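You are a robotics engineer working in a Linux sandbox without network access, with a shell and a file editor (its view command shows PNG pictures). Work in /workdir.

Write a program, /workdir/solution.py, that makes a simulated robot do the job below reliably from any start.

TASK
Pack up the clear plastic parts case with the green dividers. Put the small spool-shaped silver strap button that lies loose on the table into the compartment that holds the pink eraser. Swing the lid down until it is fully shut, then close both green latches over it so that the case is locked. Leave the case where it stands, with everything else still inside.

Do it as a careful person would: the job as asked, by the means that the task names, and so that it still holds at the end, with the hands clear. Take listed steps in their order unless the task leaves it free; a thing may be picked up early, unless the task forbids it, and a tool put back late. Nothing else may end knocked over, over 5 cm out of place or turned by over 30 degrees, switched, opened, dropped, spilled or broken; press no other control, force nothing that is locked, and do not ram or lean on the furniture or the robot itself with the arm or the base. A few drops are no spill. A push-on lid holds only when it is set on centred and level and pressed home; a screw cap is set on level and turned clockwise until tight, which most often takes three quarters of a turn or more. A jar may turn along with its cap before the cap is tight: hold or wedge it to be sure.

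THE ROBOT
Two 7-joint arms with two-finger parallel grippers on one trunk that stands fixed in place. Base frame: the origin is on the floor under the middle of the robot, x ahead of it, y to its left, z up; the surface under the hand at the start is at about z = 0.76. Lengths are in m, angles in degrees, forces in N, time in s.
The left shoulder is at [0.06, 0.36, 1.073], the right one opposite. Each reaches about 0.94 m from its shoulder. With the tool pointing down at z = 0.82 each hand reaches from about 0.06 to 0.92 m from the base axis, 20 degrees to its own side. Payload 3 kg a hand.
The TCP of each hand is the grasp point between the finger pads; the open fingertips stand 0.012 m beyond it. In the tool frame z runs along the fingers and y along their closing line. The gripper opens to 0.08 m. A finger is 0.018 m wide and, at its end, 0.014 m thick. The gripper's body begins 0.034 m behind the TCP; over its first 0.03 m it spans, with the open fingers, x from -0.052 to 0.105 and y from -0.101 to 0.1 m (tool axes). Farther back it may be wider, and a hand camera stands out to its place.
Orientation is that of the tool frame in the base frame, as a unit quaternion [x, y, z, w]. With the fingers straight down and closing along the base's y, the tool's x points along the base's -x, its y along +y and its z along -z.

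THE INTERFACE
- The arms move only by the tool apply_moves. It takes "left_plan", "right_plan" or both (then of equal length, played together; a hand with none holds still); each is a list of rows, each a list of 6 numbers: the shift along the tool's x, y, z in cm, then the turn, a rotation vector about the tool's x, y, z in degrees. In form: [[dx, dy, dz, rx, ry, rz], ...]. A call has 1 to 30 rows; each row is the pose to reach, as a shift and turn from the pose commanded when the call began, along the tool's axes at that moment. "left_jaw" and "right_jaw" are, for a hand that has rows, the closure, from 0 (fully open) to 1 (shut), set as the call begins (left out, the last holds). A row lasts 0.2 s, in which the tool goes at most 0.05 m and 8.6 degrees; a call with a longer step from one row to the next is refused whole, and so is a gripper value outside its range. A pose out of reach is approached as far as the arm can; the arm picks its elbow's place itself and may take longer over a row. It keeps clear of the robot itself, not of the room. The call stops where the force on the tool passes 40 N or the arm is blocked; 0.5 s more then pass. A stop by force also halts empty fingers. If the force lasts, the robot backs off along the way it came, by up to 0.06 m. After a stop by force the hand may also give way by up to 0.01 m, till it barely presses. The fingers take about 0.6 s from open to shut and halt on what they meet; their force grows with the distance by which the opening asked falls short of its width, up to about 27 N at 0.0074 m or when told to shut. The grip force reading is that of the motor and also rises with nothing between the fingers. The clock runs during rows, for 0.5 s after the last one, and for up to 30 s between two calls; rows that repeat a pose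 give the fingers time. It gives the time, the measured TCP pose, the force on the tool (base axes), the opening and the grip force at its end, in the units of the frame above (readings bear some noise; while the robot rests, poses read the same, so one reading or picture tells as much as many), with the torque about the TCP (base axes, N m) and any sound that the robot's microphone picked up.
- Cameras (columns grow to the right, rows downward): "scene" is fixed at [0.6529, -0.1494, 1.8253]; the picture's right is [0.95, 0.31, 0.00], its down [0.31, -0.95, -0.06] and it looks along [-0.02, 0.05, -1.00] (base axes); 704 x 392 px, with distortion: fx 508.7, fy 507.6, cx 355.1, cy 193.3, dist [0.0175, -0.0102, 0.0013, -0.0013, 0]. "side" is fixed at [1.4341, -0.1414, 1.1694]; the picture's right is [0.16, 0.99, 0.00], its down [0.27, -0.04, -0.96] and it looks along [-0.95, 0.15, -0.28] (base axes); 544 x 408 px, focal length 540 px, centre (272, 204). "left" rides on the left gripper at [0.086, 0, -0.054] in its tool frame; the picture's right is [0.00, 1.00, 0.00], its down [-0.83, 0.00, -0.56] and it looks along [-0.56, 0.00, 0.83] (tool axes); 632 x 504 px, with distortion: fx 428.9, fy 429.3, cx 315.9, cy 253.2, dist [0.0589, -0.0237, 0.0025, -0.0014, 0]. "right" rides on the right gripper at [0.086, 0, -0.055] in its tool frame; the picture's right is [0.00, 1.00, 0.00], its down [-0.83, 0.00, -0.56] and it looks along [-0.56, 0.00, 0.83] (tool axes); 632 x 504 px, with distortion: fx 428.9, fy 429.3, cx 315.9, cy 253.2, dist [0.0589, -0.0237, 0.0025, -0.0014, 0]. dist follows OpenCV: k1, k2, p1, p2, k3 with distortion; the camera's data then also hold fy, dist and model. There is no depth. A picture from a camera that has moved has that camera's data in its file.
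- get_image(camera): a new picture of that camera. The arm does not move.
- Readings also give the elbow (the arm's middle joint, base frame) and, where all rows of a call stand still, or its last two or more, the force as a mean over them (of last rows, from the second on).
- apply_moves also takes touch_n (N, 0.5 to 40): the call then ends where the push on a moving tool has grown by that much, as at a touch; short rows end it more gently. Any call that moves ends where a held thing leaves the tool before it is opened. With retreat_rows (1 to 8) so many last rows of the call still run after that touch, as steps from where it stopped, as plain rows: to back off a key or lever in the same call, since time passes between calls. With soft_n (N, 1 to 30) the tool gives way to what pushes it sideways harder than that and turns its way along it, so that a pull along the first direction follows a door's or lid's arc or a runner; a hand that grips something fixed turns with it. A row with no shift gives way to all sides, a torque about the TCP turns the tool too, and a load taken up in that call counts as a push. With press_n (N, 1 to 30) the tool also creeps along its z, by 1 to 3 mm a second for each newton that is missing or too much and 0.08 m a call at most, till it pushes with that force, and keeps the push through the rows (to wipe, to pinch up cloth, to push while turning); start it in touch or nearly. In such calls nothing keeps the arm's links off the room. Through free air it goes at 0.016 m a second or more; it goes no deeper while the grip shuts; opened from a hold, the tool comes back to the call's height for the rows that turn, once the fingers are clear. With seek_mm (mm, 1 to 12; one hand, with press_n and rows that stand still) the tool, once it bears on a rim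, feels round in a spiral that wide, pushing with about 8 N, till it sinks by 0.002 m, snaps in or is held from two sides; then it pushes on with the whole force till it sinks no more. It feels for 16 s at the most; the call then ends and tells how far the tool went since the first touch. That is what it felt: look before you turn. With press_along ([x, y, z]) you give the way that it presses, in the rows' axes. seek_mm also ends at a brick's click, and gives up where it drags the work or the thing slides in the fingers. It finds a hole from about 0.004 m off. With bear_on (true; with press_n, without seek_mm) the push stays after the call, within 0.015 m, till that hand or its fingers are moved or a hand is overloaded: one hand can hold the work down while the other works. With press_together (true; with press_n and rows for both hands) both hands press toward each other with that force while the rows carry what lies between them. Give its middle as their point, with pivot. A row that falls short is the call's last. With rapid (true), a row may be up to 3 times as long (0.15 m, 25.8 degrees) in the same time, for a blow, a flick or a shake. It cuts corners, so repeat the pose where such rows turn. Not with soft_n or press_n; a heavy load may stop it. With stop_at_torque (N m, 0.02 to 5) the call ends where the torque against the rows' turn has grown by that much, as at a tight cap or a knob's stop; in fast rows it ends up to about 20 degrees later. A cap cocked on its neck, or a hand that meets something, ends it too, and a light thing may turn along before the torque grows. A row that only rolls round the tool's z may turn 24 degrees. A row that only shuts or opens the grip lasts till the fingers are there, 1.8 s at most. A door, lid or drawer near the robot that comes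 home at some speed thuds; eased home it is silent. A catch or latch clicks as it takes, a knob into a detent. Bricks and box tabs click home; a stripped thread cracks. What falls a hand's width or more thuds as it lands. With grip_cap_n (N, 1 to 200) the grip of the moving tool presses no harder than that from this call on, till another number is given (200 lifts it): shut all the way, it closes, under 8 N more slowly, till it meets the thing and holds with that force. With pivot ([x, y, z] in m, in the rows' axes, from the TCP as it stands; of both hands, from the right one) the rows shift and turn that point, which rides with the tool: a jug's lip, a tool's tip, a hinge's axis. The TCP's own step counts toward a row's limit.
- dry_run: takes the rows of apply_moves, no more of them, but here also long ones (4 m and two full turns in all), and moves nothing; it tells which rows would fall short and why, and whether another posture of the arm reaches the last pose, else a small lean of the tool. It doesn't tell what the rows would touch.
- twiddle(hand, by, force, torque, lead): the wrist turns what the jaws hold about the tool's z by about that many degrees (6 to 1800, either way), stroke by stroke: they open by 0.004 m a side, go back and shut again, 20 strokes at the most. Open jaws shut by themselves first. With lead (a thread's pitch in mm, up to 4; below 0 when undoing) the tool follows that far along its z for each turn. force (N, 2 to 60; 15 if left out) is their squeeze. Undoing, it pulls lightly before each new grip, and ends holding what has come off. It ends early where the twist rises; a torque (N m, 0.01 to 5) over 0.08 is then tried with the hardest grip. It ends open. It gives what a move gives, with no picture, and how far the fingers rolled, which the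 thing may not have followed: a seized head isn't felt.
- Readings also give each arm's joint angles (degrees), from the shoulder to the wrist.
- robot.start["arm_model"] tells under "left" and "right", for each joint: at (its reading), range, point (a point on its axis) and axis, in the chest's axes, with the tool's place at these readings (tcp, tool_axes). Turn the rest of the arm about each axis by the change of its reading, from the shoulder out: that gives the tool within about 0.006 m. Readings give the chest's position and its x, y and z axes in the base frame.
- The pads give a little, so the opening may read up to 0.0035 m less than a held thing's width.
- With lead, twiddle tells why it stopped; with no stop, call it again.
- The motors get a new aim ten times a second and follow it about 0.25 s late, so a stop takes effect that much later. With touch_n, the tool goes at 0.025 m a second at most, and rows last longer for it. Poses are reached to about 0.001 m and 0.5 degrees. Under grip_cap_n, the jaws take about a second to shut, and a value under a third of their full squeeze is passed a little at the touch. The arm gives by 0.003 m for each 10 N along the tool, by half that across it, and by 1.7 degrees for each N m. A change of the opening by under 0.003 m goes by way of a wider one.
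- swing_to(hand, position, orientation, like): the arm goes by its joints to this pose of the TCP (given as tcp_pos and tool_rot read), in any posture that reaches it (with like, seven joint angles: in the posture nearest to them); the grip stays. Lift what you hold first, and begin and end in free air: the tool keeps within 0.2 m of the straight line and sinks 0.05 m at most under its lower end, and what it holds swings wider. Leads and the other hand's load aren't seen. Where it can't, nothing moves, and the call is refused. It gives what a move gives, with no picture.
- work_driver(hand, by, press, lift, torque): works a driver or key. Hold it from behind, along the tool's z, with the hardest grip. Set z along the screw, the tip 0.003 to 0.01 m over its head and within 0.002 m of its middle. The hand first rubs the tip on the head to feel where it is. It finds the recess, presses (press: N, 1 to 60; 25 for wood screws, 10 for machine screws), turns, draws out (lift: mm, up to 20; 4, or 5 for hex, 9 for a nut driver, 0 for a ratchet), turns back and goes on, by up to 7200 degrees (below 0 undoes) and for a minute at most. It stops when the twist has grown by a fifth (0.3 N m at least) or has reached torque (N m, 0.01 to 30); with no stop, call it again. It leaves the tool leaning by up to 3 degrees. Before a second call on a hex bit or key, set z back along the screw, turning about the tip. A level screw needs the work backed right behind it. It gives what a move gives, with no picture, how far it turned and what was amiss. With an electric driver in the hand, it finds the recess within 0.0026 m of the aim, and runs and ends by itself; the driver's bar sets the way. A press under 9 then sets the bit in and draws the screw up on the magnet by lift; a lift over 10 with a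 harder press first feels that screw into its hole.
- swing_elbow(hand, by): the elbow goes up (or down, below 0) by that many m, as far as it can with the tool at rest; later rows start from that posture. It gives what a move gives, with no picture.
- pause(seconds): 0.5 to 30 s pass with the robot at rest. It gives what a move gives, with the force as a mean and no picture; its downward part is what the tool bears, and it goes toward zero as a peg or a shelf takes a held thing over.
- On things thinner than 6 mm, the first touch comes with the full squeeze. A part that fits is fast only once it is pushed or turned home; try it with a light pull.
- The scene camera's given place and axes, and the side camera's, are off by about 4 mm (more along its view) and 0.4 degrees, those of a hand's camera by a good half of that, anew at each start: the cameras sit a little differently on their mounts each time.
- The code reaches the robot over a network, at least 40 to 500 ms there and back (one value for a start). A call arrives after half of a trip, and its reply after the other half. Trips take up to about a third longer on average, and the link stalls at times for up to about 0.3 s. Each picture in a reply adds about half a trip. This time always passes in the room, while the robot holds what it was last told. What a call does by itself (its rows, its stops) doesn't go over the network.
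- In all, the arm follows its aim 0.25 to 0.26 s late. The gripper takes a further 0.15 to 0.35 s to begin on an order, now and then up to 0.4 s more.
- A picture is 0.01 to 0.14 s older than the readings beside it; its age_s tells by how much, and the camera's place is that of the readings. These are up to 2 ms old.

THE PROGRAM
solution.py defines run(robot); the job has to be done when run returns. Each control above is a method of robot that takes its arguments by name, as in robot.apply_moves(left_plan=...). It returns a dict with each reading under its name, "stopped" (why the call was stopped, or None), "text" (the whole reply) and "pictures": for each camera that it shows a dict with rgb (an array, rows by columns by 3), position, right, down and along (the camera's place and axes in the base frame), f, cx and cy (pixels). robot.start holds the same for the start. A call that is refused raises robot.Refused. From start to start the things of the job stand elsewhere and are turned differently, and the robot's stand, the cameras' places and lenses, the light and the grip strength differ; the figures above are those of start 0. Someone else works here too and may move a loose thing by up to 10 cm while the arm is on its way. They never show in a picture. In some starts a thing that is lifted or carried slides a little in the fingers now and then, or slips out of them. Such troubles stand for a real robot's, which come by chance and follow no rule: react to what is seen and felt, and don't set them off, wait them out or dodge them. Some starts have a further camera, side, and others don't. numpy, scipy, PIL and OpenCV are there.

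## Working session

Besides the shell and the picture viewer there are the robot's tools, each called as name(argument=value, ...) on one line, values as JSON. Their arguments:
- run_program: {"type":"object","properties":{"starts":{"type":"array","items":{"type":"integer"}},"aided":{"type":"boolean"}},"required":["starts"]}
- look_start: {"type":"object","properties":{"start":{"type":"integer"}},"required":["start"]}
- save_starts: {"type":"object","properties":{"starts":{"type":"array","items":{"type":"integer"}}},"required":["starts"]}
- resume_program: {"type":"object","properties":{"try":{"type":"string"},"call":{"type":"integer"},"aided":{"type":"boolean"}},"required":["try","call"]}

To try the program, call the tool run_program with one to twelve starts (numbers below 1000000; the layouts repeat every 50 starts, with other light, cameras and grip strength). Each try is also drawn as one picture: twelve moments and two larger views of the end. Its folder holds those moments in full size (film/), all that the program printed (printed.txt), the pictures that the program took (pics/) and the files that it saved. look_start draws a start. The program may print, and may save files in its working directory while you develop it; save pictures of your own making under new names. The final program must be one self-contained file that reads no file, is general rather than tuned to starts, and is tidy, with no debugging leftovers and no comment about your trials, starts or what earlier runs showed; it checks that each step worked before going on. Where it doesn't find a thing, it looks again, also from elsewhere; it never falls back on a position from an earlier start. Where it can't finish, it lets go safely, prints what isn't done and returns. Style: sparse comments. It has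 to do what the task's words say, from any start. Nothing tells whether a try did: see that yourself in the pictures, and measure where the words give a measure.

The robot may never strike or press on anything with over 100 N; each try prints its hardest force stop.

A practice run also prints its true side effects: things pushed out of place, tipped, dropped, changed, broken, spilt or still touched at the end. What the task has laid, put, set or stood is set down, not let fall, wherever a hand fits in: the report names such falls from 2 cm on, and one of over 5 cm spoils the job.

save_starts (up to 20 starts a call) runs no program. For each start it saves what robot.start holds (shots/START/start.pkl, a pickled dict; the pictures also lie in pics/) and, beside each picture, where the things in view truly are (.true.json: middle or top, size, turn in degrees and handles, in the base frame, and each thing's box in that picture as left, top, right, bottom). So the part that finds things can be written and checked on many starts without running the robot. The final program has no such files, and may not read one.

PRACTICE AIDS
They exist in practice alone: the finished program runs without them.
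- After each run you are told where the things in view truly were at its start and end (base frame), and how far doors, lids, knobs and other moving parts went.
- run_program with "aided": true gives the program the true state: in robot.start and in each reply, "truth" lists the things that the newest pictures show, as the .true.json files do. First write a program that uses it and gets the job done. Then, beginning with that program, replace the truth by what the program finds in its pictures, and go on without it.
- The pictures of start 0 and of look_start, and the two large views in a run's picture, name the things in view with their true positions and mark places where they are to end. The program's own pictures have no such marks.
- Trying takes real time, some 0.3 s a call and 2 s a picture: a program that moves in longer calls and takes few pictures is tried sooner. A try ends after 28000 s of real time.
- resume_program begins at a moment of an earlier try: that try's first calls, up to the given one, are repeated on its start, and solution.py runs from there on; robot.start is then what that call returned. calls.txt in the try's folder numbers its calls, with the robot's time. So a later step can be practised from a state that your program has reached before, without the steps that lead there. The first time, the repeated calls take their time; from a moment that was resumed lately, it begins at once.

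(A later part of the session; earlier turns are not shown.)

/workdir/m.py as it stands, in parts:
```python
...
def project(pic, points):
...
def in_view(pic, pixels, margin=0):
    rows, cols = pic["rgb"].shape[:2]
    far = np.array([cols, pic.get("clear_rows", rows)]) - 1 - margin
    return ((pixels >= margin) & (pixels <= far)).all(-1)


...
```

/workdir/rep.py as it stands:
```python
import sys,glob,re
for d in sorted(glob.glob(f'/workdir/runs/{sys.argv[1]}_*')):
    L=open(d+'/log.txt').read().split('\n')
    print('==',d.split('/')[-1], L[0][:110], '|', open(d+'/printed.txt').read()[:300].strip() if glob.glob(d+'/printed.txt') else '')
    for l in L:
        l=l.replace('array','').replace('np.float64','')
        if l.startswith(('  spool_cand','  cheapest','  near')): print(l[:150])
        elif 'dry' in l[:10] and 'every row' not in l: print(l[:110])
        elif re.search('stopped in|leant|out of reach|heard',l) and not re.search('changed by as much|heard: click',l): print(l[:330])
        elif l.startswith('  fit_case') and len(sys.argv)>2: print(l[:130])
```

View /workdir/runs/020_start2/film.png

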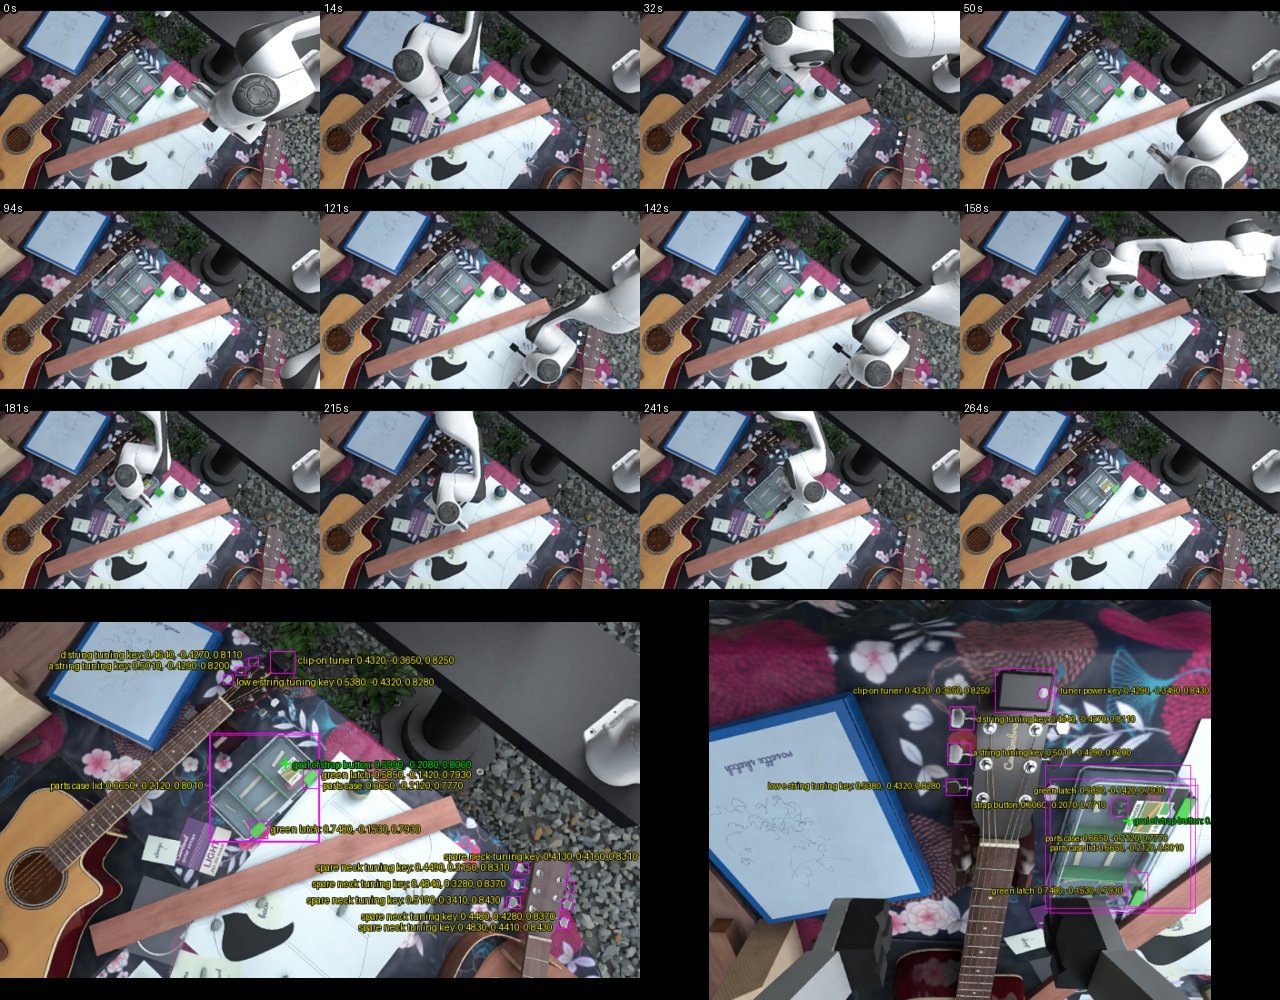

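```bash
cd /workdir; python rep.py 020 1 | cut -c1-200 | head -40; ls runs/020_start2 runs/020_start2/film
```

```text
== 020_start2 truth [(0.668, 0.231, 0.768, -172.0), (0.66, -0.216, 176.0), 100.0, 80.0, 80.0] | 
  fit_case 0.2s (([ 0.6609, -0.2178]), (-3.77), ([80., 80.]), 0.9, ([0., 0., 0.]))
  fit_case 1.2s (([ 0.6603, -0.2149]), (-3.51), ([80., 80.]), 0.95, ([-2.2,  1.1,  1.3]))
  fit_case 0.3s (([ 0.6581, -0.2164]), (-3.83), ([80., 80.]), 0.97, ([-1.7, -0.8, -2.2]))
  spool_candidates 22.2s [(0.41, ([0.7025, 0.3887]), 270.0), (0.39, ([0.6677, 0.233 ]), 180.0), (0.36, ([0.5337, 0.3439]), 190.0), (0.33, ([0.7025, 0.
  cheapest 3.7s (0, [])
  cheapest 0.7s (0, [])
  spool_candidates 12.8s [(0.44, ([0.6712, 0.2309]), 180.0), (0.39, ([0.6224, 0.1863]), 140.0), (0.37, ([0.7305, 0.6112]), 280.0), (0.29, ([0.628 , 0.
  cheapest 1.2s (183, (([0.6712, 0.2309, 0.773 ]), ([ 0.,  0., -1.]), ([-0., -1.,  0.]), (0.038)))
  near 0.45 [0.6768 0.2302 0.7675] 10.0
  cheapest 9.8s (663, (([ 0.6014, -0.2113,  0.7795]), ([ 0.087 , -0.0053, -0.9962]), ([0.0611, 0.9981, 0.    ]), 0.03))
  fit_case 0.3s (([ 0.6607, -0.2173]), (-3.78), ([80., 80.]), 0.98, ([0., 0., 0.]))
  near 0.64 [ 0.6026 -0.208   0.7715] 0.0
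  fit_case 0.3s (([ 0.6603, -0.2152]), (-3.56), ([80., 80.]), 0.97, ([0., 0., 0.]))
  fit_case 0.5s (([ 0.6608, -0.2145]), (-3.6), ([78.5, 80. ]), 0.94, ([0., 0., 0.]))
  fit_case 0.5s (([ 0.664 , -0.2131]), (-3.91), ([78.6,  0. ]), 0.94, ([0., 0., 0.]))
  fit_case 0.5s (([ 0.6652, -0.2114]), (-3.85), ([0. , 0.2]), 0.93, ([0., 0., 0.]))
runs/020_start2:
calls.txt
film
film.png
log.txt
p00.pkl
p01.pkl
p02.pkl
p03.pkl
p04.pkl
p05.pkl
p06.pkl
p07.pkl
p08.pkl
p09.pkl
p10.pkl
p11.pkl
p12.pkl
p13.pkl
p14.pkl
p15.pkl
p16.pkl
p17.pkl
p18.pkl
p19.pkl
p20.pkl
p21.pkl
p22.pkl
p23.pkl
p24.pkl
p25.pkl
pics
printed.txt
solution.py

runs/020_start2/film:
00_0s.png
01_14s.png
02_32s.png
03_50s.png
04_94s.png
05_121s.png
06_142s.png
07_158s.png
08_181s.png
09_215s.png
10_241s.png
11_264s.png
```

```bash
cd /workdir; grep -n "pic p" runs/020_start2/log.txt | cut -c1-120 | head -30; cat > crop.py <<'E'
import sys,pickle,numpy as np,cv2
from m import *
d=sys.argv[1]; P=np.array([float(x) for x in sys.argv[2].split(',')]); tiles=[]
import glob
for f in sorted(glob.glob(f'runs/{d}/p*.pkl')):
    p=pickle.load(open(f,'rb')); uv=project(p,P)
    if not in_view(p,uv,10): continue
    im=cv2.getRectSubPix(np.ascontiguousarray(p['rgb']),(80,80),(float(uv[0]),float(uv[1])))
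    im=cv2.resize(im,(240,240),interpolation=cv2.INTER_CUBIC); cv2.putText(im,f[-7:-4],(3,14),0,.5,(255,0,0),1); tiles.append(im)
while len(tiles)%5: tiles.append(0*tiles[0])
cv2.imwrite('crop.png',np.vstack([np.hstack(tiles[i:i+5]) for i in range(0,len(tiles),5)])[...,::-1])
E
python crop.py 020_start2 0.668,0.231,0.768
```

```text
5:#3 pic p00 right [(0.668, 0.231, 0.768, -172.0), (0.66, -0.216, 176.0), 100.0, 80.0, 80.0]
7:#5 pic p01 right [(0.668, 0.231, 0.768, -172.0), (0.66, -0.216, 176.0), 100.0, 80.0, 80.0]
10:#8 pic p02 right [(0.668, 0.231, 0.768, -172.0), (0.66, -0.216, 176.0), 100.0, 80.0, 80.0]
12:#10 pic p03 right [(0.668, 0.231, 0.768, -172.0), (0.66, -0.216, 176.0), 100.0, 80.0, 80.0]
17:#14 pic p04 left [(0.668, 0.231, 0.768, -172.0), (0.66, -0.216, 176.0), 100.0, 80.0, 80.0]
20:#16 pic p05 left [(0.668, 0.231, 0.768, -172.0), (0.66, -0.216, 176.0), 100.0, 80.0, 80.0]
22:#18 pic p06 left [(0.668, 0.231, 0.768, -172.0), (0.66, -0.216, 176.0), 100.0, 80.0, 80.0]
24:#20 pic p07 left [(0.668, 0.231, 0.768, -172.0), (0.66, -0.216, 176.0), 100.0, 80.0, 80.0]
26:#22 pic p08 left [(0.668, 0.231, 0.768, -172.0), (0.66, -0.216, 176.0), 100.0, 80.0, 80.0]
28:#24 pic p09 left [(0.668, 0.231, 0.768, -172.0), (0.66, -0.216, 176.0), 100.0, 80.0, 80.0]
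30:#26 pic p10 left [(0.668, 0.231, 0.768, -172.0), (0.66, -0.216, 176.0), 100.0, 80.0, 80.0]
32:#28 pic p11 left [(0.668, 0.231, 0.768, -172.0), (0.66, -0.216, 176.0), 100.0, 80.0, 80.0]
34:#30 pic p12 left [(0.668, 0.231, 0.768, -172.0), (0.66, -0.216, 176.0), 100.0, 80.0, 80.0]
36:#32 pic p13 left [(0.668, 0.231, 0.768, -172.0), (0.66, -0.216, 176.0), 100.0, 80.0, 80.0]
41:#34 pic p14 left [(0.668, 0.231, 0.768, -172.0), (0.66, -0.216, 176.0), 100.0, 80.0, 80.0]
43:#36 pic p15 left [(0.668, 0.231, 0.768, -172.0), (0.66, -0.216, 176.0), 100.0, 80.0, 80.0]
45:#38 pic p16 left [(0.668, 0.231, 0.768, -172.0), (0.66, -0.216, 176.0), 100.0, 80.0, 80.0]
47:#40 pic p17 left [(0.668, 0.231, 0.768, -172.0), (0.66, -0.216, 176.0), 100.0, 80.0, 80.0]
49:#42 pic p18 left [(0.668, 0.231, 0.768, -172.0), (0.66, -0.216, 176.0), 100.0, 80.0, 80.0]
54:#45 pic p19 left [(0.668, 0.231, 0.768, -172.0), (0.66, -0.216, 176.0), 100.0, 80.0, 80.0]
66:#55 pic p20 left [(0.595, -0.211, 0.884, -2.0), (0.66, -0.216, 176.0), 100.0, 80.0, 80.0]
74:#62 pic p21 left [(0.602, -0.21, 0.771, -3.0), (0.66, -0.216, 176.0), 100.0, 80.0, 80.0]
78:#65 pic p22 right [(0.602, -0.21, 0.771, -3.0), (0.66, -0.216, 176.0), 100.0, 80.0, 80.0]
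86:#72 pic p23 right [(0.602, -0.21, 0.771, -3.0), (0.66, -0.216, 176.0), -0.0, 80.0, 80.0]
104:#89 pic p24 right [(0.605, -0.208, 0.771, -3.0), (0.664, -0.214, 176.0), -0.0, -0.0, 80.0]
123:#107 pic p25 right [(0.606, -0.207, 0.771, -3.0), (0.665, -0.212, 176.0), -0.0, -0.0, -0.0]
```

View /workdir/crop.png

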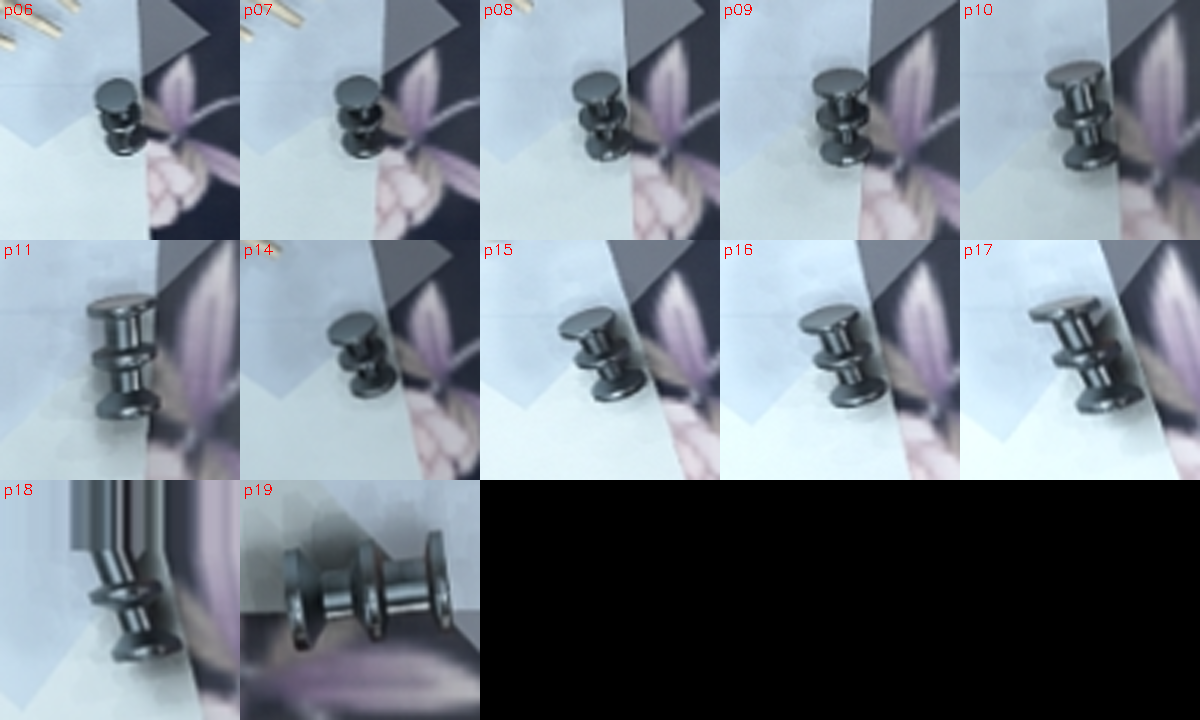

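run_program(starts=[3,4,5,6,7,13], aided=true)

```text
start 3: the program ran to its end; ended at 226 s after 99 calls; force stops 0; side effects: none; picture: runs/021_start3/film.png
truly, at the start (base frame, m): strap button middle [0.742, 0.15, 0.768], turned 24.0 degrees; parts case middle [0.61, -0.266, 0.777], turned 176.0 degrees; parts case lid middle [0.605, -0.349, 0.857], turned to 100.0 degrees (shut 0.0, open 115.0); green latch middle [0.694, -0.181, 0.776], turned to 80.0 degrees (shut 0.0, open 80.0); green latch middle [0.531, -0.171, 0.776], turned to 80.0 degrees (shut 0.0, open 80.0); tuner power key middle [0.379, -0.399, 0.843], slid to -0.0 (shut 0.0, open 0.002); clip-on tuner middle [0.382, -0.415, 0.825], turned 176.0 degrees; high e string tuning key middle [0.495, -0.371, 0.828], turned to -0.0 degrees (shut 0.0, open 360.0); b string tuning key middle [0.458, -0.369, 0.82], turned to -0.0 degrees (shut 0.0, open 360.0); g string tuning key middle [0.421, -0.366, 0.811], turned to -0.0 degrees (shut 0.0, open 360.0); low e string tuning key middle [0.488, -0.482, 0.828], turned to 0.0 degrees (shut 0.0, open 360.0); bridge pin middle [0.581, 0.133, 0.765], turned -124.0 degrees; a string tuning key middle [0.451, -0.479, 0.82], turned to 0.0 degrees (shut 0.0, open 360.0); bridge pin middle [0.574, 0.149, 0.765], turned -130.0 degrees; spray cap middle [0.476, -0.101, 0.876], turned 180.0 degrees; spray button middle [0.476, -0.101, 0.877], slid to -0.0 (shut 0.0, open 0.004)
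truly, at the end (base frame, m): strap button middle [0.549, -0.257, 0.771], turned -93.0 degrees; parts case middle [0.613, -0.264, 0.777], turned 177.0 degrees; parts case lid middle [0.613, -0.263, 0.801], turned to -0.0 degrees (shut 0.0, open 115.0); green latch middle [0.696, -0.204, 0.793], turned to -0.0 degrees (shut 0.0, open 80.0); green latch middle [0.533, -0.194, 0.793], turned to -0.0 degrees (shut 0.0, open 80.0); spare neck tuning key middle [0.433, 0.391, 0.843], turned to -0.0 degrees (shut 0.0, open 360.0); tuner power key middle [0.379, -0.399, 0.843], slid to -0.0 (shut 0.0, open 0.002); spare neck tuning key middle [0.398, 0.378, 0.837], turned to -0.0 degrees (shut 0.0, open 360.0); clip-on tuner middle [0.382, -0.415, 0.825], turned 176.0 degrees; spare neck tuning key middle [0.363, 0.366, 0.831], turned to -0.0 degrees (shut 0.0, open 360.0); high e string tuning key middle [0.495, -0.371, 0.828], turned to -0.0 degrees (shut 0.0, open 360.0); low e string tuning key middle [0.488, -0.482, 0.828], turned to -0.0 degrees (shut 0.0, open 360.0); b string tuning key middle [0.458, -0.369, 0.82], turned to -0.0 degrees (shut 0.0, open 360.0); a string tuning key middle [0.451, -0.479, 0.82], turned to -0.0 degrees (shut 0.0, open 360.0); spare neck tuning key middle [0.469, 0.291, 0.843], turned to 0.0 degrees (shut 0.0, open 360.0); g string tuning key middle [0.421, -0.366, 0.811], turned to -0.0 degrees (shut 0.0, open 360.0)
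truly, parts that move: parts case lid turns from 0 (shut) to 115 (open) degrees: 100 at the start, -0 to 100 on the way, -0 at the end; green latch turns from 0 (shut) to 80 (open) degrees: 80 at the start, 80 to 80 on the way, 80 at the end; green latch turns from 0 (shut) to 80 (open) degrees: 80 at the start, 80 to 80 on the way, 80 at the end; tuner power key slides from 0 (shut) to 2 (open) mm: -0 at the start, -0 to -0 on the way, -0 at the end; high e string tuning key turns from 0 (shut) to 360 (open) degrees: -0 at the start, -0 to -0 on the way, -0 at the end; b string tuning key turns from 0 (shut) to 360 (open) degrees: -0 at the start, -0 to -0 on the way, -0 at the end; g string tuning key turns from 0 (shut) to 360 (open) degrees: -0 at the start, -0 to -0 on the way, -0 at the end; low e string tuning key turns from 0 (shut) to 360 (open) degrees: 0 at the start, 0 to 0 on the way, -0 at the end

start 4: the program ran to its end; ended at 231 s after 118 calls; force stops 0; side effects: none; picture: runs/021_start4/film.png
truly, at the start (base frame, m): strap button middle [0.823, 0.217, 0.768], turned 33.0 degrees; parts case middle [0.71, -0.216, 0.777], turned 176.0 degrees; parts case lid middle [0.705, -0.299, 0.857], turned to 100.0 degrees (shut 0.0, open 115.0); green latch middle [0.794, -0.131, 0.776], turned to 80.0 degrees (shut 0.0, open 80.0); green latch middle [0.631, -0.121, 0.776], turned to 80.0 degrees (shut 0.0, open 80.0); tuner power key middle [0.479, -0.349, 0.843], slid to -0.0 (shut 0.0, open 0.002); clip-on tuner middle [0.482, -0.365, 0.825], turned 176.0 degrees; spray cap middle [0.576, -0.05, 0.876], turned -180.0 degrees; spray button middle [0.576, -0.05, 0.877], slid to -0.0 (shut 0.0, open 0.004); b string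 tuning key middle [0.559, -0.318, 0.82], turned to -0.0 degrees (shut 0.0, open 360.0); g string tuning key middle [0.522, -0.316, 0.811], turned to -0.0 degrees (shut 0.0, open 360.0); high e string tuning key middle [0.595, -0.321, 0.828], turned to -0.0 degrees (shut 0.0, open 360.0); spare neck tuning key middle [0.569, 0.341, 0.843], turned to 0.0 degrees (shut 0.0, open 360.0); a string tuning key middle [0.551, -0.429, 0.82], turned to 0.0 degrees (shut 0.0, open 360.0); d string tuning key middle [0.514, -0.426, 0.811], turned to 0.0 degrees (shut 0.0, open 360.0); spare neck tuning key middle [0.534, 0.328, 0.837], turned to 0.0 degrees (shut 0.0, open 360.0)
truly, at the end (base frame, m): strap button middle [0.651, -0.204, 0.771], turned -93.0 degrees; parts case middle [0.716, -0.207, 0.777], turned 177.0 degrees; parts case lid middle [0.716, -0.206, 0.801], turned to -0.0 degrees (shut 0.0, open 115.0); green latch middle [0.798, -0.146, 0.793], turned to -0.0 degrees (shut 0.0, open 80.0); green latch middle [0.634, -0.138, 0.793], turned to -0.0 degrees (shut 0.0, open 80.0); tuner power key middle [0.479, -0.349, 0.843], slid to -0.0 (shut 0.0, open 0.002); spare neck tuning key middle [0.462, 0.416, 0.831], turned to -0.0 degrees (shut 0.0, open 360.0); spare neck tuning key middle [0.498, 0.429, 0.837], turned to -0.0 degrees (shut 0.0, open 360.0); clip-on tuner middle [0.482, -0.365, 0.825], turned 176.0 degrees; spare neck tuning key middle [0.533, 0.441, 0.843], turned to -0.0 degrees (shut 0.0, open 360.0); spare neck tuning key middle [0.499, 0.315, 0.831], turned to 0.0 degrees (shut 0.0, open 360.0); d string tuning key middle [0.514, -0.426, 0.811], turned to -0.0 degrees (shut 0.0, open 360.0); spare neck tuning key middle [0.534, 0.328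, 0.837], turned to 0.0 degrees (shut 0.0, open 360.0); a string tuning key middle [0.551, -0.429, 0.82], turned to -0.0 degrees (shut 0.0, open 360.0); spare neck tuning key middle [0.569, 0.341, 0.843], turned to 0.0 degrees (shut 0.0, open 360.0); low e string tuning key middle [0.588, -0.431, 0.828], turned to -0.0 degrees (shut 0.0, open 360.0)
truly, parts that move: parts case lid turns from 0 (shut) to 115 (open) degrees: 100 at the start, -0 to 100 on the way, -0 at the end; green latch turns from 0 (shut) to 80 (open) degrees: 80 at the start, 80 to 80 on the way, 80 at the end; green latch turns from 0 (shut) to 80 (open) degrees: 80 at the start, 80 to 80 on the way, 80 at the end; tuner power key slides from 0 (shut) to 2 (open) mm: -0 at the start, -0 to -0 on the way, -0 at the end; spray button slides from 0 (shut) to 4 (open) mm: -0 at the start, -0 to -0 on the way, -0 at the end; b string tuning key turns from 0 (shut) to 360 (open) degrees: -0 at the start, -0 to -0 on the way, -0 at the end; g string tuning key turns from 0 (shut) to 360 (open) degrees: -0 at the start, -0 to -0 on the way, -0 at the end; high e string tuning key turns from 0 (shut) to 360 (open) degrees: -0 at the start, -0 to -0 on the way, -0 at the end

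start 5: the program ran to its end; ended at 212 s after 98 calls; force stops 0; side effects: none; picture: runs/021_start5/film.png
truly, at the start (base frame, m): strap button middle [0.501, 0.213, 0.767], turned 135.0 degrees; parts case middle [0.66, -0.266, 0.777], turned 176.0 degrees; parts case lid middle [0.655, -0.349, 0.857], turned to 100.0 degrees (shut 0.0, open 115.0); green latch middle [0.744, -0.181, 0.776], turned to 80.0 degrees (shut 0.0, open 80.0); green latch middle [0.581, -0.171, 0.776], turned to 80.0 degrees (shut 0.0, open 80.0); spray cap middle [0.526, -0.1, 0.876], turned -180.0 degrees; spray button middle [0.526, -0.1, 0.877], slid to -0.0 (shut 0.0, open 0.004); tuner power key middle [0.429, -0.399, 0.843], slid to -0.0 (shut 0.0, open 0.002); clip-on tuner middle [0.432, -0.415, 0.825], turned 176.0 degrees; b string tuning key middle [0.509, -0.368, 0.82], turned to -0.0 degrees (shut 0.0, open 360.0); g string tuning key middle [0.472, -0.366, 0.811], turned to -0.0 degrees (shut 0.0, open 360.0); high e string tuning key middle [0.545, -0.371, 0.828], turned to -0.0 degrees (shut 0.0, open 360.0); polish spray bottle middle [0.526, -0.1, 0.812], turned -180.0 degrees; a string tuning key middle [0.501, -0.479, 0.82], turned to 0.0 degrees (shut 0.0, open 360.0); d string tuning key middle [0.464, -0.476, 0.811], turned to 0.0 degrees (shut 0.0, open 360.0); low e string tuning key middle [0.538, -0.481, 0.828], turned to 0.0 degrees (shut 0.0, open 360.0)
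truly, at the end (base frame, m): strap button middle [0.599, -0.252, 0.771], turned -92.0 degrees; parts case middle [0.667, -0.253, 0.777], turned 178.0 degrees; parts case lid middle [0.667, -0.253, 0.801], turned to -0.0 degrees (shut 0.0, open 115.0); green latch middle [0.748, -0.191, 0.793], turned to -0.0 degrees (shut 0.0, open 80.0); green latch middle [0.585, -0.186, 0.793], turned to -0.0 degrees (shut 0.0, open 80.0); tuner power key middle [0.429, -0.399, 0.843], slid to -0.0 (shut 0.0, open 0.002); spare neck tuning key middle [0.483, 0.391, 0.843], turned to -0.0 degrees (shut 0.0, open 360.0); spare neck tuning key middle [0.448, 0.379, 0.837], turned to -0.0 degrees (shut 0.0, open 360.0); clip-on tuner middle [0.432, -0.415, 0.825], turned 176.0 degrees; spare neck tuning key middle [0.412, 0.366, 0.831], turned to -0.0 degrees (shut 0.0, open 360.0); d string tuning key middle [0.464, -0.476, 0.811], turned to -0.0 degrees (shut 0.0, open 360.0); a string tuning key middle [0.501, -0.479, 0.82], turned to -0.0 degrees (shut 0.0, open 360.0); spare neck tuning key middle [0.519, 0.291, 0.843], turned to 0.0 degrees (shut 0.0, open 360.0); g string tuning key middle [0.472, -0.366, 0.811], turned to -0.0 degrees (shut 0.0, open 360.0); b string tuning key middle [0.509, -0.368, 0.82], turned to -0.0 degrees (shut 0.0, open 360.0); spare neck tuning key middle [0.484, 0.278, 0.837], turned to 0.0 degrees (shut 0.0, open 360.0)
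truly, parts that move: parts case lid turns from 0 (shut) to 115 (open) degrees: 100 at the start, -0 to 100 on the way, -0 at the end; green latch turns from 0 (shut) to 80 (open) degrees: 80 at the start, 80 to 80 on the way, 80 at the end; green latch turns from 0 (shut) to 80 (open) degrees: 80 at the start, 80 to 80 on the way, 80 at the end; spray button slides from 0 (shut) to 4 (open) mm: -0 at the start, -0 to -0 on the way, -0 at the end; tuner power key slides from 0 (shut) to 2 (open) mm: -0 at the start, -0 to -0 on the way, -0 at the end; b string tuning key turns from 0 (shut) to 360 (open) degrees: -0 at the start, -0 to -0 on the way, -0 at the end; g string tuning key turns from 0 (shut) to 360 (open) degrees: -0 at the start, -0 to -0 on the way, -0 at the end; high e string tuning key turns from 0 (shut) to 360 (open) degrees: -0 at the start, -0 to -0 on the way, -0 at the end

start 6: the program ran to its end; ended at 222 s after 98 calls; force stops 0; side effects: none; picture: runs/021_start6/film.png
truly, at the start (base frame, m): strap button middle [0.496, 0.225, 0.767], turned -154.0 degrees; parts case middle [0.66, -0.216, 0.777], turned 176.0 degrees; parts case lid middle [0.655, -0.299, 0.857], turned to 100.0 degrees (shut 0.0, open 115.0); green latch middle [0.744, -0.131, 0.776], turned to 80.0 degrees (shut 0.0, open 80.0); green latch middle [0.581, -0.121, 0.776], turned to 80.0 degrees (shut 0.0, open 80.0); spray cap middle [0.526, -0.05, 0.876], turned -180.0 degrees; spray button middle [0.526, -0.05, 0.877], slid to -0.0 (shut 0.0, open 0.004); high e string tuning key middle [0.545, -0.321, 0.828], turned to -0.0 degrees (shut 0.0, open 360.0); low e string tuning key middle [0.538, -0.431, 0.828], turned to 0.0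 degrees (shut 0.0, open 360.0); tuner power key middle [0.429, -0.349, 0.843], slid to -0.0 (shut 0.0, open 0.002); b string tuning key middle [0.509, -0.318, 0.82], turned to -0.0 degrees (shut 0.0, open 360.0); polish spray bottle middle [0.526, -0.05, 0.812], turned -180.0 degrees; a string tuning key middle [0.501, -0.429, 0.82], turned to 0.0 degrees (shut 0.0, open 360.0); clip-on tuner middle [0.432, -0.365, 0.825], turned 176.0 degrees; g string tuning key middle [0.472, -0.316, 0.811], turned to -0.0 degrees (shut 0.0, open 360.0); neck rest middle [0.636, -0.382, 0.808], turned 176.0 degrees
truly, at the end (base frame, m): strap button middle [0.607, -0.202, 0.771], turned -3.0 degrees; parts case middle [0.664, -0.21, 0.777], turned 177.0 degrees; parts case lid middle [0.664, -0.209, 0.801], turned to -0.0 degrees (shut 0.0, open 115.0); green latch middle [0.746, -0.149, 0.793], turned to -0.0 degrees (shut 0.0, open 80.0); green latch middle [0.583, -0.14, 0.793], turned to -0.0 degrees (shut 0.0, open 80.0); spare neck tuning key middle [0.448, 0.429, 0.837], turned to -0.0 degrees (shut 0.0, open 360.0); spare neck tuning key middle [0.483, 0.441, 0.843], turned to -0.0 degrees (shut 0.0, open 360.0); tuner power key middle [0.429, -0.349, 0.843], slid to -0.0 (shut 0.0, open 0.002); spare neck tuning key middle [0.412, 0.416, 0.831], turned to -0.0 degrees (shut 0.0, open 360.0); clip-on tuner middle [0.432, -0.365, 0.825], turned 176.0 degrees; spare neck tuning key middle [0.484, 0.328, 0.837], turned to 0.0 degrees (shut 0.0, open 360.0); spare neck tuning key middle [0.519, 0.341, 0.843], turned to 0.0 degrees (shut 0.0, open 360.0); a string tuning key middle [0.501, -0.429, 0.82], turned to -0.0 degrees (shut 0.0, open 360.0); d string tuning key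 middle [0.464, -0.426, 0.811], turned to -0.0 degrees (shut 0.0, open 360.0); spare neck tuning key middle [0.449, 0.315, 0.831], turned to 0.0 degrees (shut 0.0, open 360.0); low e string tuning key middle [0.538, -0.431, 0.828], turned to -0.0 degrees (shut 0.0, open 360.0)
truly, parts that move: parts case lid turns from 0 (shut) to 115 (open) degrees: 100 at the start, -0 to 100 on the way, -0 at the end; green latch turns from 0 (shut) to 80 (open) degrees: 80 at the start, 80 to 80 on the way, 80 at the end; green latch turns from 0 (shut) to 80 (open) degrees: 80 at the start, 80 to 80 on the way, 80 at the end; spray button slides from 0 (shut) to 4 (open) mm: -0 at the start, -0 to -0 on the way, -0 at the end; high e string tuning key turns from 0 (shut) to 360 (open) degrees: -0 at the start, -0 to -0 on the way, -0 at the end; low e string tuning key turns from 0 (shut) to 360 (open) degrees: 0 at the start, 0 to 0 on the way, -0 at the end; tuner power key slides from 0 (shut) to 2 (open) mm: -0 at the start, -0 to -0 on the way, -0 at the end; b string tuning key turns from 0 (shut) to 360 (open) degrees: -0 at the start, -0 to -0 on the way, -0 at the end

start 7: the program ran to its end; ended at 205 s after 97 calls; force stops 0; side effects: none; picture: runs/021_start7/film.png
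truly, at the start (base frame, m): strap button middle [0.686, 0.224, 0.768], turned 79.0 degrees; parts case middle [0.66, -0.216, 0.777], turned 176.0 degrees; parts case lid middle [0.655, -0.299, 0.857], turned to 100.0 degrees (shut 0.0, open 115.0); green latch middle [0.744, -0.131, 0.776], turned to 80.0 degrees (shut 0.0, open 80.0); green latch middle [0.581, -0.121, 0.776], turned to 80.0 degrees (shut 0.0, open 80.0); spray cap middle [0.526, -0.05, 0.876], turned -180.0 degrees; spray button middle [0.526, -0.05, 0.877], slid to -0.0 (shut 0.0, open 0.004); high e string tuning key middle [0.545, -0.321, 0.828], turned to -0.0 degrees (shut 0.0, open 360.0); b string tuning key middle [0.509, -0.318, 0.82], turned to -0.0 degrees (shut 0.0, open 360.0); spare neck tuning key middle [0.519, 0.341, 0.843], turned to 0.0 degrees (shut 0.0, open 360.0); spare neck tuning key middle [0.484, 0.328, 0.837], turned to 0.0 degrees (shut 0.0, open 360.0); clip-on tuner middle [0.432, -0.365, 0.825], turned 176.0 degrees; g string tuning key middle [0.472, -0.316, 0.811], turned to -0.0 degrees (shut 0.0, open 360.0); spare neck tuning key middle [0.449, 0.315, 0.831], turned to 0.0 degrees (shut 0.0, open 360.0); low e string tuning key middle [0.538, -0.431, 0.828], turned to 0.0 degrees (shut 0.0, open 360.0); bridge pin middle [0.631, 0.183, 0.765], turned -124.0 degrees
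truly, at the end (base frame, m): strap button middle [0.597, -0.211, 0.771], turned -94.0 degrees; parts case middle [0.665, -0.211, 0.777], turned 177.0 degrees; parts case lid middle [0.665, -0.211, 0.801], turned to -0.0 degrees (shut 0.0, open 115.0); green latch middle [0.747, -0.151, 0.793], turned to -0.0 degrees (shut 0.0, open 80.0); green latch middle [0.584, -0.142, 0.793], turned to -0.0 degrees (shut 0.0, open 80.0); spare neck tuning key middle [0.448, 0.429, 0.837], turned to -0.0 degrees (shut 0.0, open 360.0); tuner power key middle [0.429, -0.349, 0.843], slid to -0.0 (shut 0.0, open 0.002); spare neck tuning key middle [0.483, 0.441, 0.843], turned to -0.0 degrees (shut 0.0, open 360.0); spare neck tuning key middle [0.412, 0.416, 0.831], turned to -0.0 degrees (shut 0.0, open 360.0); clip-on tuner middle [0.432, -0.365, 0.825], turned 176.0 degrees; spare neck tuning key middle [0.484, 0.328, 0.837], turned to 0.0 degrees (shut 0.0, open 360.0); spare neck tuning key middle [0.519, 0.341, 0.843], turned to 0.0 degrees (shut 0.0, open 360.0); a string tuning key middle [0.501, -0.429, 0.82], turned to 0.0 degrees (shut 0.0, open 360.0); d string tuning key middle [0.464, -0.426, 0.811], turned to 0.0 degrees (shut 0.0, open 360.0); spare neck tuning key middle [0.449, 0.315, 0.831], turned to 0.0 degrees (shut 0.0, open 360.0); low e string tuning key middle [0.538, -0.431, 0.828], turned to 0.0 degrees (shut 0.0, open 360.0)
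truly, parts that move: parts case lid turns from 0 (shut) to 115 (open) degrees: 100 at the start, -0 to 100 on the way, -0 at the end; green latch turns from 0 (shut) to 80 (open) degrees: 80 at the start, 80 to 80 on the way, 80 at the end; green latch turns from 0 (shut) to 80 (open) degrees: 80 at the start, 80 to 80 on the way, 80 at the end; spray button slides from 0 (shut) to 4 (open) mm: -0 at the start, -0 to -0 on the way, -0 at the end; high e string tuning key turns from 0 (shut) to 360 (open) degrees: -0 at the start, -0 to -0 on the way, -0 at the end; b string tuning key turns from 0 (shut) to 360 (open) degrees: -0 at the start, -0 to -0 on the way, -0 at the end; spare neck tuning key turns from 0 (shut) to 360 (open) degrees: 0 at the start, 0 to 0 on the way, 0 at the end; spare neck tuning key turns from 0 (shut) to 360 (open) degrees: 0 at the start, 0 to 0 on the way, 0 at the end

start 13: the program ran to its end; ended at 223 s after 98 calls; force stops 0; side effects: none; picture: runs/021_start13/film.png
truly, at the start (base frame, m): strap button middle [0.44, 0.191, 0.767], turned -7.0 degrees; parts case middle [0.61, -0.266, 0.777], turned 176.0 degrees; parts case lid middle [0.605, -0.349, 0.857], turned to 100.0 degrees (shut 0.0, open 115.0); green latch middle [0.694, -0.181, 0.776], turned to 80.0 degrees (shut 0.0, open 80.0); green latch middle [0.531, -0.171, 0.776], turned to 80.0 degrees (shut 0.0, open 80.0); spray cap middle [0.476, -0.1, 0.876], turned -180.0 degrees; spray button middle [0.476, -0.1, 0.877], slid to -0.0 (shut 0.0, open 0.004); low e string tuning key middle [0.488, -0.481, 0.828], turned to 0.0 degrees (shut 0.0, open 360.0); high e string tuning key middle [0.495, -0.371, 0.828], turned to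 -0.0 degrees (shut 0.0, open 360.0); b string tuning key middle [0.459, -0.368, 0.82], turned to -0.0 degrees (shut 0.0, open 360.0); neck rest middle [0.586, -0.432, 0.808], turned 176.0 degrees; clip-on tuner middle [0.382, -0.415, 0.825], turned 176.0 degrees; d string tuning key middle [0.414, -0.476, 0.811], turned to 0.0 degrees (shut 0.0, open 360.0); g string tuning key middle [0.422, -0.366, 0.811], turned to -0.0 degrees (shut 0.0, open 360.0); polish spray bottle middle [0.476, -0.1, 0.812], turned -180.0 degrees; spare neck tuning key middle [0.399, 0.265, 0.831], turned to 0.0 degrees (shut 0.0, open 360.0)
truly, at the end (base frame, m): strap button middle [0.556, -0.252, 0.771], turned 176.0 degrees; parts case middle [0.613, -0.259, 0.777], turned 176.0 degrees; parts case lid middle [0.613, -0.258, 0.801], turned to -0.0 degrees (shut 0.0, open 115.0); green latch middle [0.697, -0.2, 0.793], turned to -0.0 degrees (shut 0.0, open 80.0); green latch middle [0.534, -0.187, 0.793], turned to -0.0 degrees (shut 0.0, open 80.0); spare neck tuning key middle [0.433, 0.391, 0.843], turned to -0.0 degrees (shut 0.0, open 360.0); tuner power key middle [0.379, -0.399, 0.843], slid to -0.0 (shut 0.0, open 0.002); spare neck tuning key middle [0.398, 0.379, 0.837], turned to -0.0 degrees (shut 0.0, open 360.0); clip-on tuner middle [0.382, -0.415, 0.825], turned 176.0 degrees; spare neck tuning key middle [0.362, 0.366, 0.831], turned to -0.0 degrees (shut 0.0, open 360.0); high e string tuning key middle [0.495, -0.371, 0.828], turned to -0.0 degrees (shut 0.0, open 360.0); low e string tuning key middle [0.488, -0.481, 0.828], turned to -0.0 degrees (shut 0.0, open 360.0); b string tuning key middle [0.459, -0.368, 0.82], turned to -0.0 degrees (shut 0.0, open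 360.0); a string tuning key middle [0.451, -0.479, 0.82], turned to -0.0 degrees (shut 0.0, open 360.0); spare neck tuning key middle [0.469, 0.291, 0.843], turned to 0.0 degrees (shut 0.0, open 360.0); g string tuning key middle [0.422, -0.366, 0.811], turned to -0.0 degrees (shut 0.0, open 360.0)
truly, parts that move: parts case lid turns from 0 (shut) to 115 (open) degrees: 100 at the start, -0 to 100 on the way, -0 at the end; green latch turns from 0 (shut) to 80 (open) degrees: 80 at the start, 80 to 80 on the way, 80 at the end; green latch turns from 0 (shut) to 80 (open) degrees: 80 at the start, 80 to 80 on the way, 80 at the end; spray button slides from 0 (shut) to 4 (open) mm: -0 at the start, -0 to -0 on the way, -0 at the end; low e string tuning key turns from 0 (shut) to 360 (open) degrees: 0 at the start, 0 to 0 on the way, -0 at the end; high e string tuning key turns from 0 (shut) to 360 (open) degrees: -0 at the start, -0 to -0 on the way, -0 at the end; b string tuning key turns from 0 (shut) to 360 (open) degrees: -0 at the start, -0 to -0 on the way, -0 at the end; d string tuning key turns from 0 (shut) to 360 (open) degrees: 0 at the start, 0 to 0 on the way, -0 at the end
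```

```bash
cd /workdir; cp -r src src_v2; python rep.py 021 | cut -c1-170 | head -70
```

```text
== 021_start13 truth [(0.44, 0.191, 0.767, -7.0), (0.61, -0.266, 176.0), 100.0, 80.0, 80.0] | 
  spool_candidates 23.0s [(0.71, ([0.4403, 0.1912]), 350.0), (0.41, ([0.8818, 0.4835]), 200.0), (0.37, ([0.4513, 0.1905]), 180.0), (0.34, ([0.967 , 0.
  cheapest 1.4s (207, (([0.4404, 0.1918, 0.7739]), ([ 0.0182,  0.1029, -0.9945]), ([-0.1727, -0.9794, -0.1045]), (0.038)))
  near 0.52 [0.4396 0.1905 0.7675] 350.0
  cheapest 10.5s (603, (([ 0.5515, -0.2621,  0.7795]), ([ 0.087 , -0.0055, -0.9962]), ([0.0635, 0.998 , 0.    ]), 0.031))
  near 0.63 [ 0.5527 -0.2581  0.7715] 180.0
== 021_start3 truth [(0.742, 0.15, 0.768, 24.0), (0.61, -0.266, 176.0), 100.0, 80.0, 80.0] | 
  spool_candidates 24.4s [(0.59, ([0.7417, 0.1506]), 30.0), (0.58, ([0.7417, 0.1508]), 20.0), (0.42, ([0.7429, 0.1501]), 210.0), (0.36, ([0.8825, 0.48
  cheapest 1.3s (249, (([0.7429, 0.1513, 0.7752]), ([ 0.2676,  0.1545, -0.9511]), ([-0.8236, -0.4755, -0.309 ]), (0.03)))
  near 0.5 [0.7424 0.1499 0.7675] 20.0
  cheapest 9.4s (759, (([ 0.5442, -0.2619,  0.7777]), ([-0.0058, -0.087 , -0.9962]), ([ 0.0657,  0.994 , -0.0872]), 0.023))
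  near 0.68 [ 0.5456 -0.2579  0.7715] 270.0
== 021_start4 truth [(0.823, 0.217, 0.768, 33.0), (0.71, -0.216, 176.0), 100.0, 80.0, 80.0] | 
  spool_candidates 23.5s [(0.5, ([0.8225, 0.2176]), 30.0), (0.47, ([0.8225, 0.2171]), 30.0), (0.28, ([0.3983, 0.1536]), 190.0), (0.28, ([0.4333, 0.018
  cheapest 1.4s (172, (([0.8233, 0.2183, 0.7746]), ([ 0.1593,  0.1336, -0.9781]), ([-0.7493, -0.6287, -0.2079]), (0.034)))
  near 0.48 [0.8232 0.2183 0.7675] 20.0
  cheapest 6.5s (447, (([ 0.644 , -0.2123,  0.7789]), ([-0.0167, -0.2583, -0.9659]), ([ 0.0624,  0.9639, -0.2588]), 0.023))
  near 0.69 [ 0.6448 -0.2117  0.7715] 270.0
== 021_start5 truth [(0.501, 0.213, 0.767, 135.0), (0.66, -0.266, 176.0), 100.0, 80.0, 80.0] | 
  spool_candidates 23.6s [(0.72, ([0.501 , 0.2127]), 140.0), (0.48, ([0.5087, 0.2066]), 320.0), (0.48, ([0.5085, 0.2066]), 320.0), (0.38, ([0.9327, 0.
  cheapest 2.2s (193, (([0.5004, 0.2132, 0.7756]), ([-0.3116,  0.2614, -0.9135]), ([ 0.6998, -0.5872, -0.4067]), (0.03)))
  near 0.64 [0.5017 0.2148 0.7675] 130.0
  cheapest 6.4s (407, (([ 0.5943, -0.2633,  0.7789]), ([-0.0163, -0.2583, -0.9659]), ([ 0.0609,  0.964 , -0.2588]), 0.023))
  near 0.73 [ 0.5922 -0.2614  0.7715] 270.0
== 021_start6 truth [(0.496, 0.225, 0.767, -154.0), (0.66, -0.216, 176.0), 100.0, 80.0, 80.0] | 
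  spool_candidates 23.7s [(0.54, ([0.4961, 0.2253]), 200.0), (0.37, ([0.7067, 0.3873]), 270.0), (0.3, ([0.9481, 0.1004]), 100.0), (0.3, ([ 0.8561, -0.
  cheapest 1.7s (409, (([0.4962, 0.2247, 0.7739]), ([ 0.0182, -0.1029, -0.9945]), ([ 0.1727, -0.9794,  0.1045]), (0.04)))
  near 0.38 [0.4961 0.2253 0.7675] 200.0
  cheapest 10.0s (664, (([ 0.6021, -0.213 ,  0.7796]), ([ 0.087 , -0.0052, -0.9962]), ([0.0595, 0.9982, 0.    ]), 0.033))
  near 0.65 [ 0.6032 -0.2069  0.7715] 0.0
== 021_start7 truth [(0.686, 0.224, 0.768, 79.0), (0.66, -0.216, 176.0), 100.0, 80.0, 80.0] | 
  spool_candidates 24.6s [(0.43, ([0.6845, 0.2232]), 80.0), (0.35, ([0.6962, 0.3866]), 270.0), (0.28, ([0.9635, 0.0922]), 130.0), (0.27, ([0.9649, 0.2
  cheapest 0.9s (174, (([0.6845, 0.2232, 0.773 ]), ([ 0.,  0., -1.]), ([-0.1736, -0.9848,  0.    ]), (0.03)))
  near 0.42 [0.6873 0.2225 0.7675] 70.0
  cheapest 9.8s (784, (([ 0.5934, -0.2126,  0.7777]), ([-0.006 , -0.0869, -0.9962]), ([ 0.0686,  0.9938, -0.0872]), 0.023))
  near 0.66 [ 0.592  -0.2114  0.7715] 270.0
```

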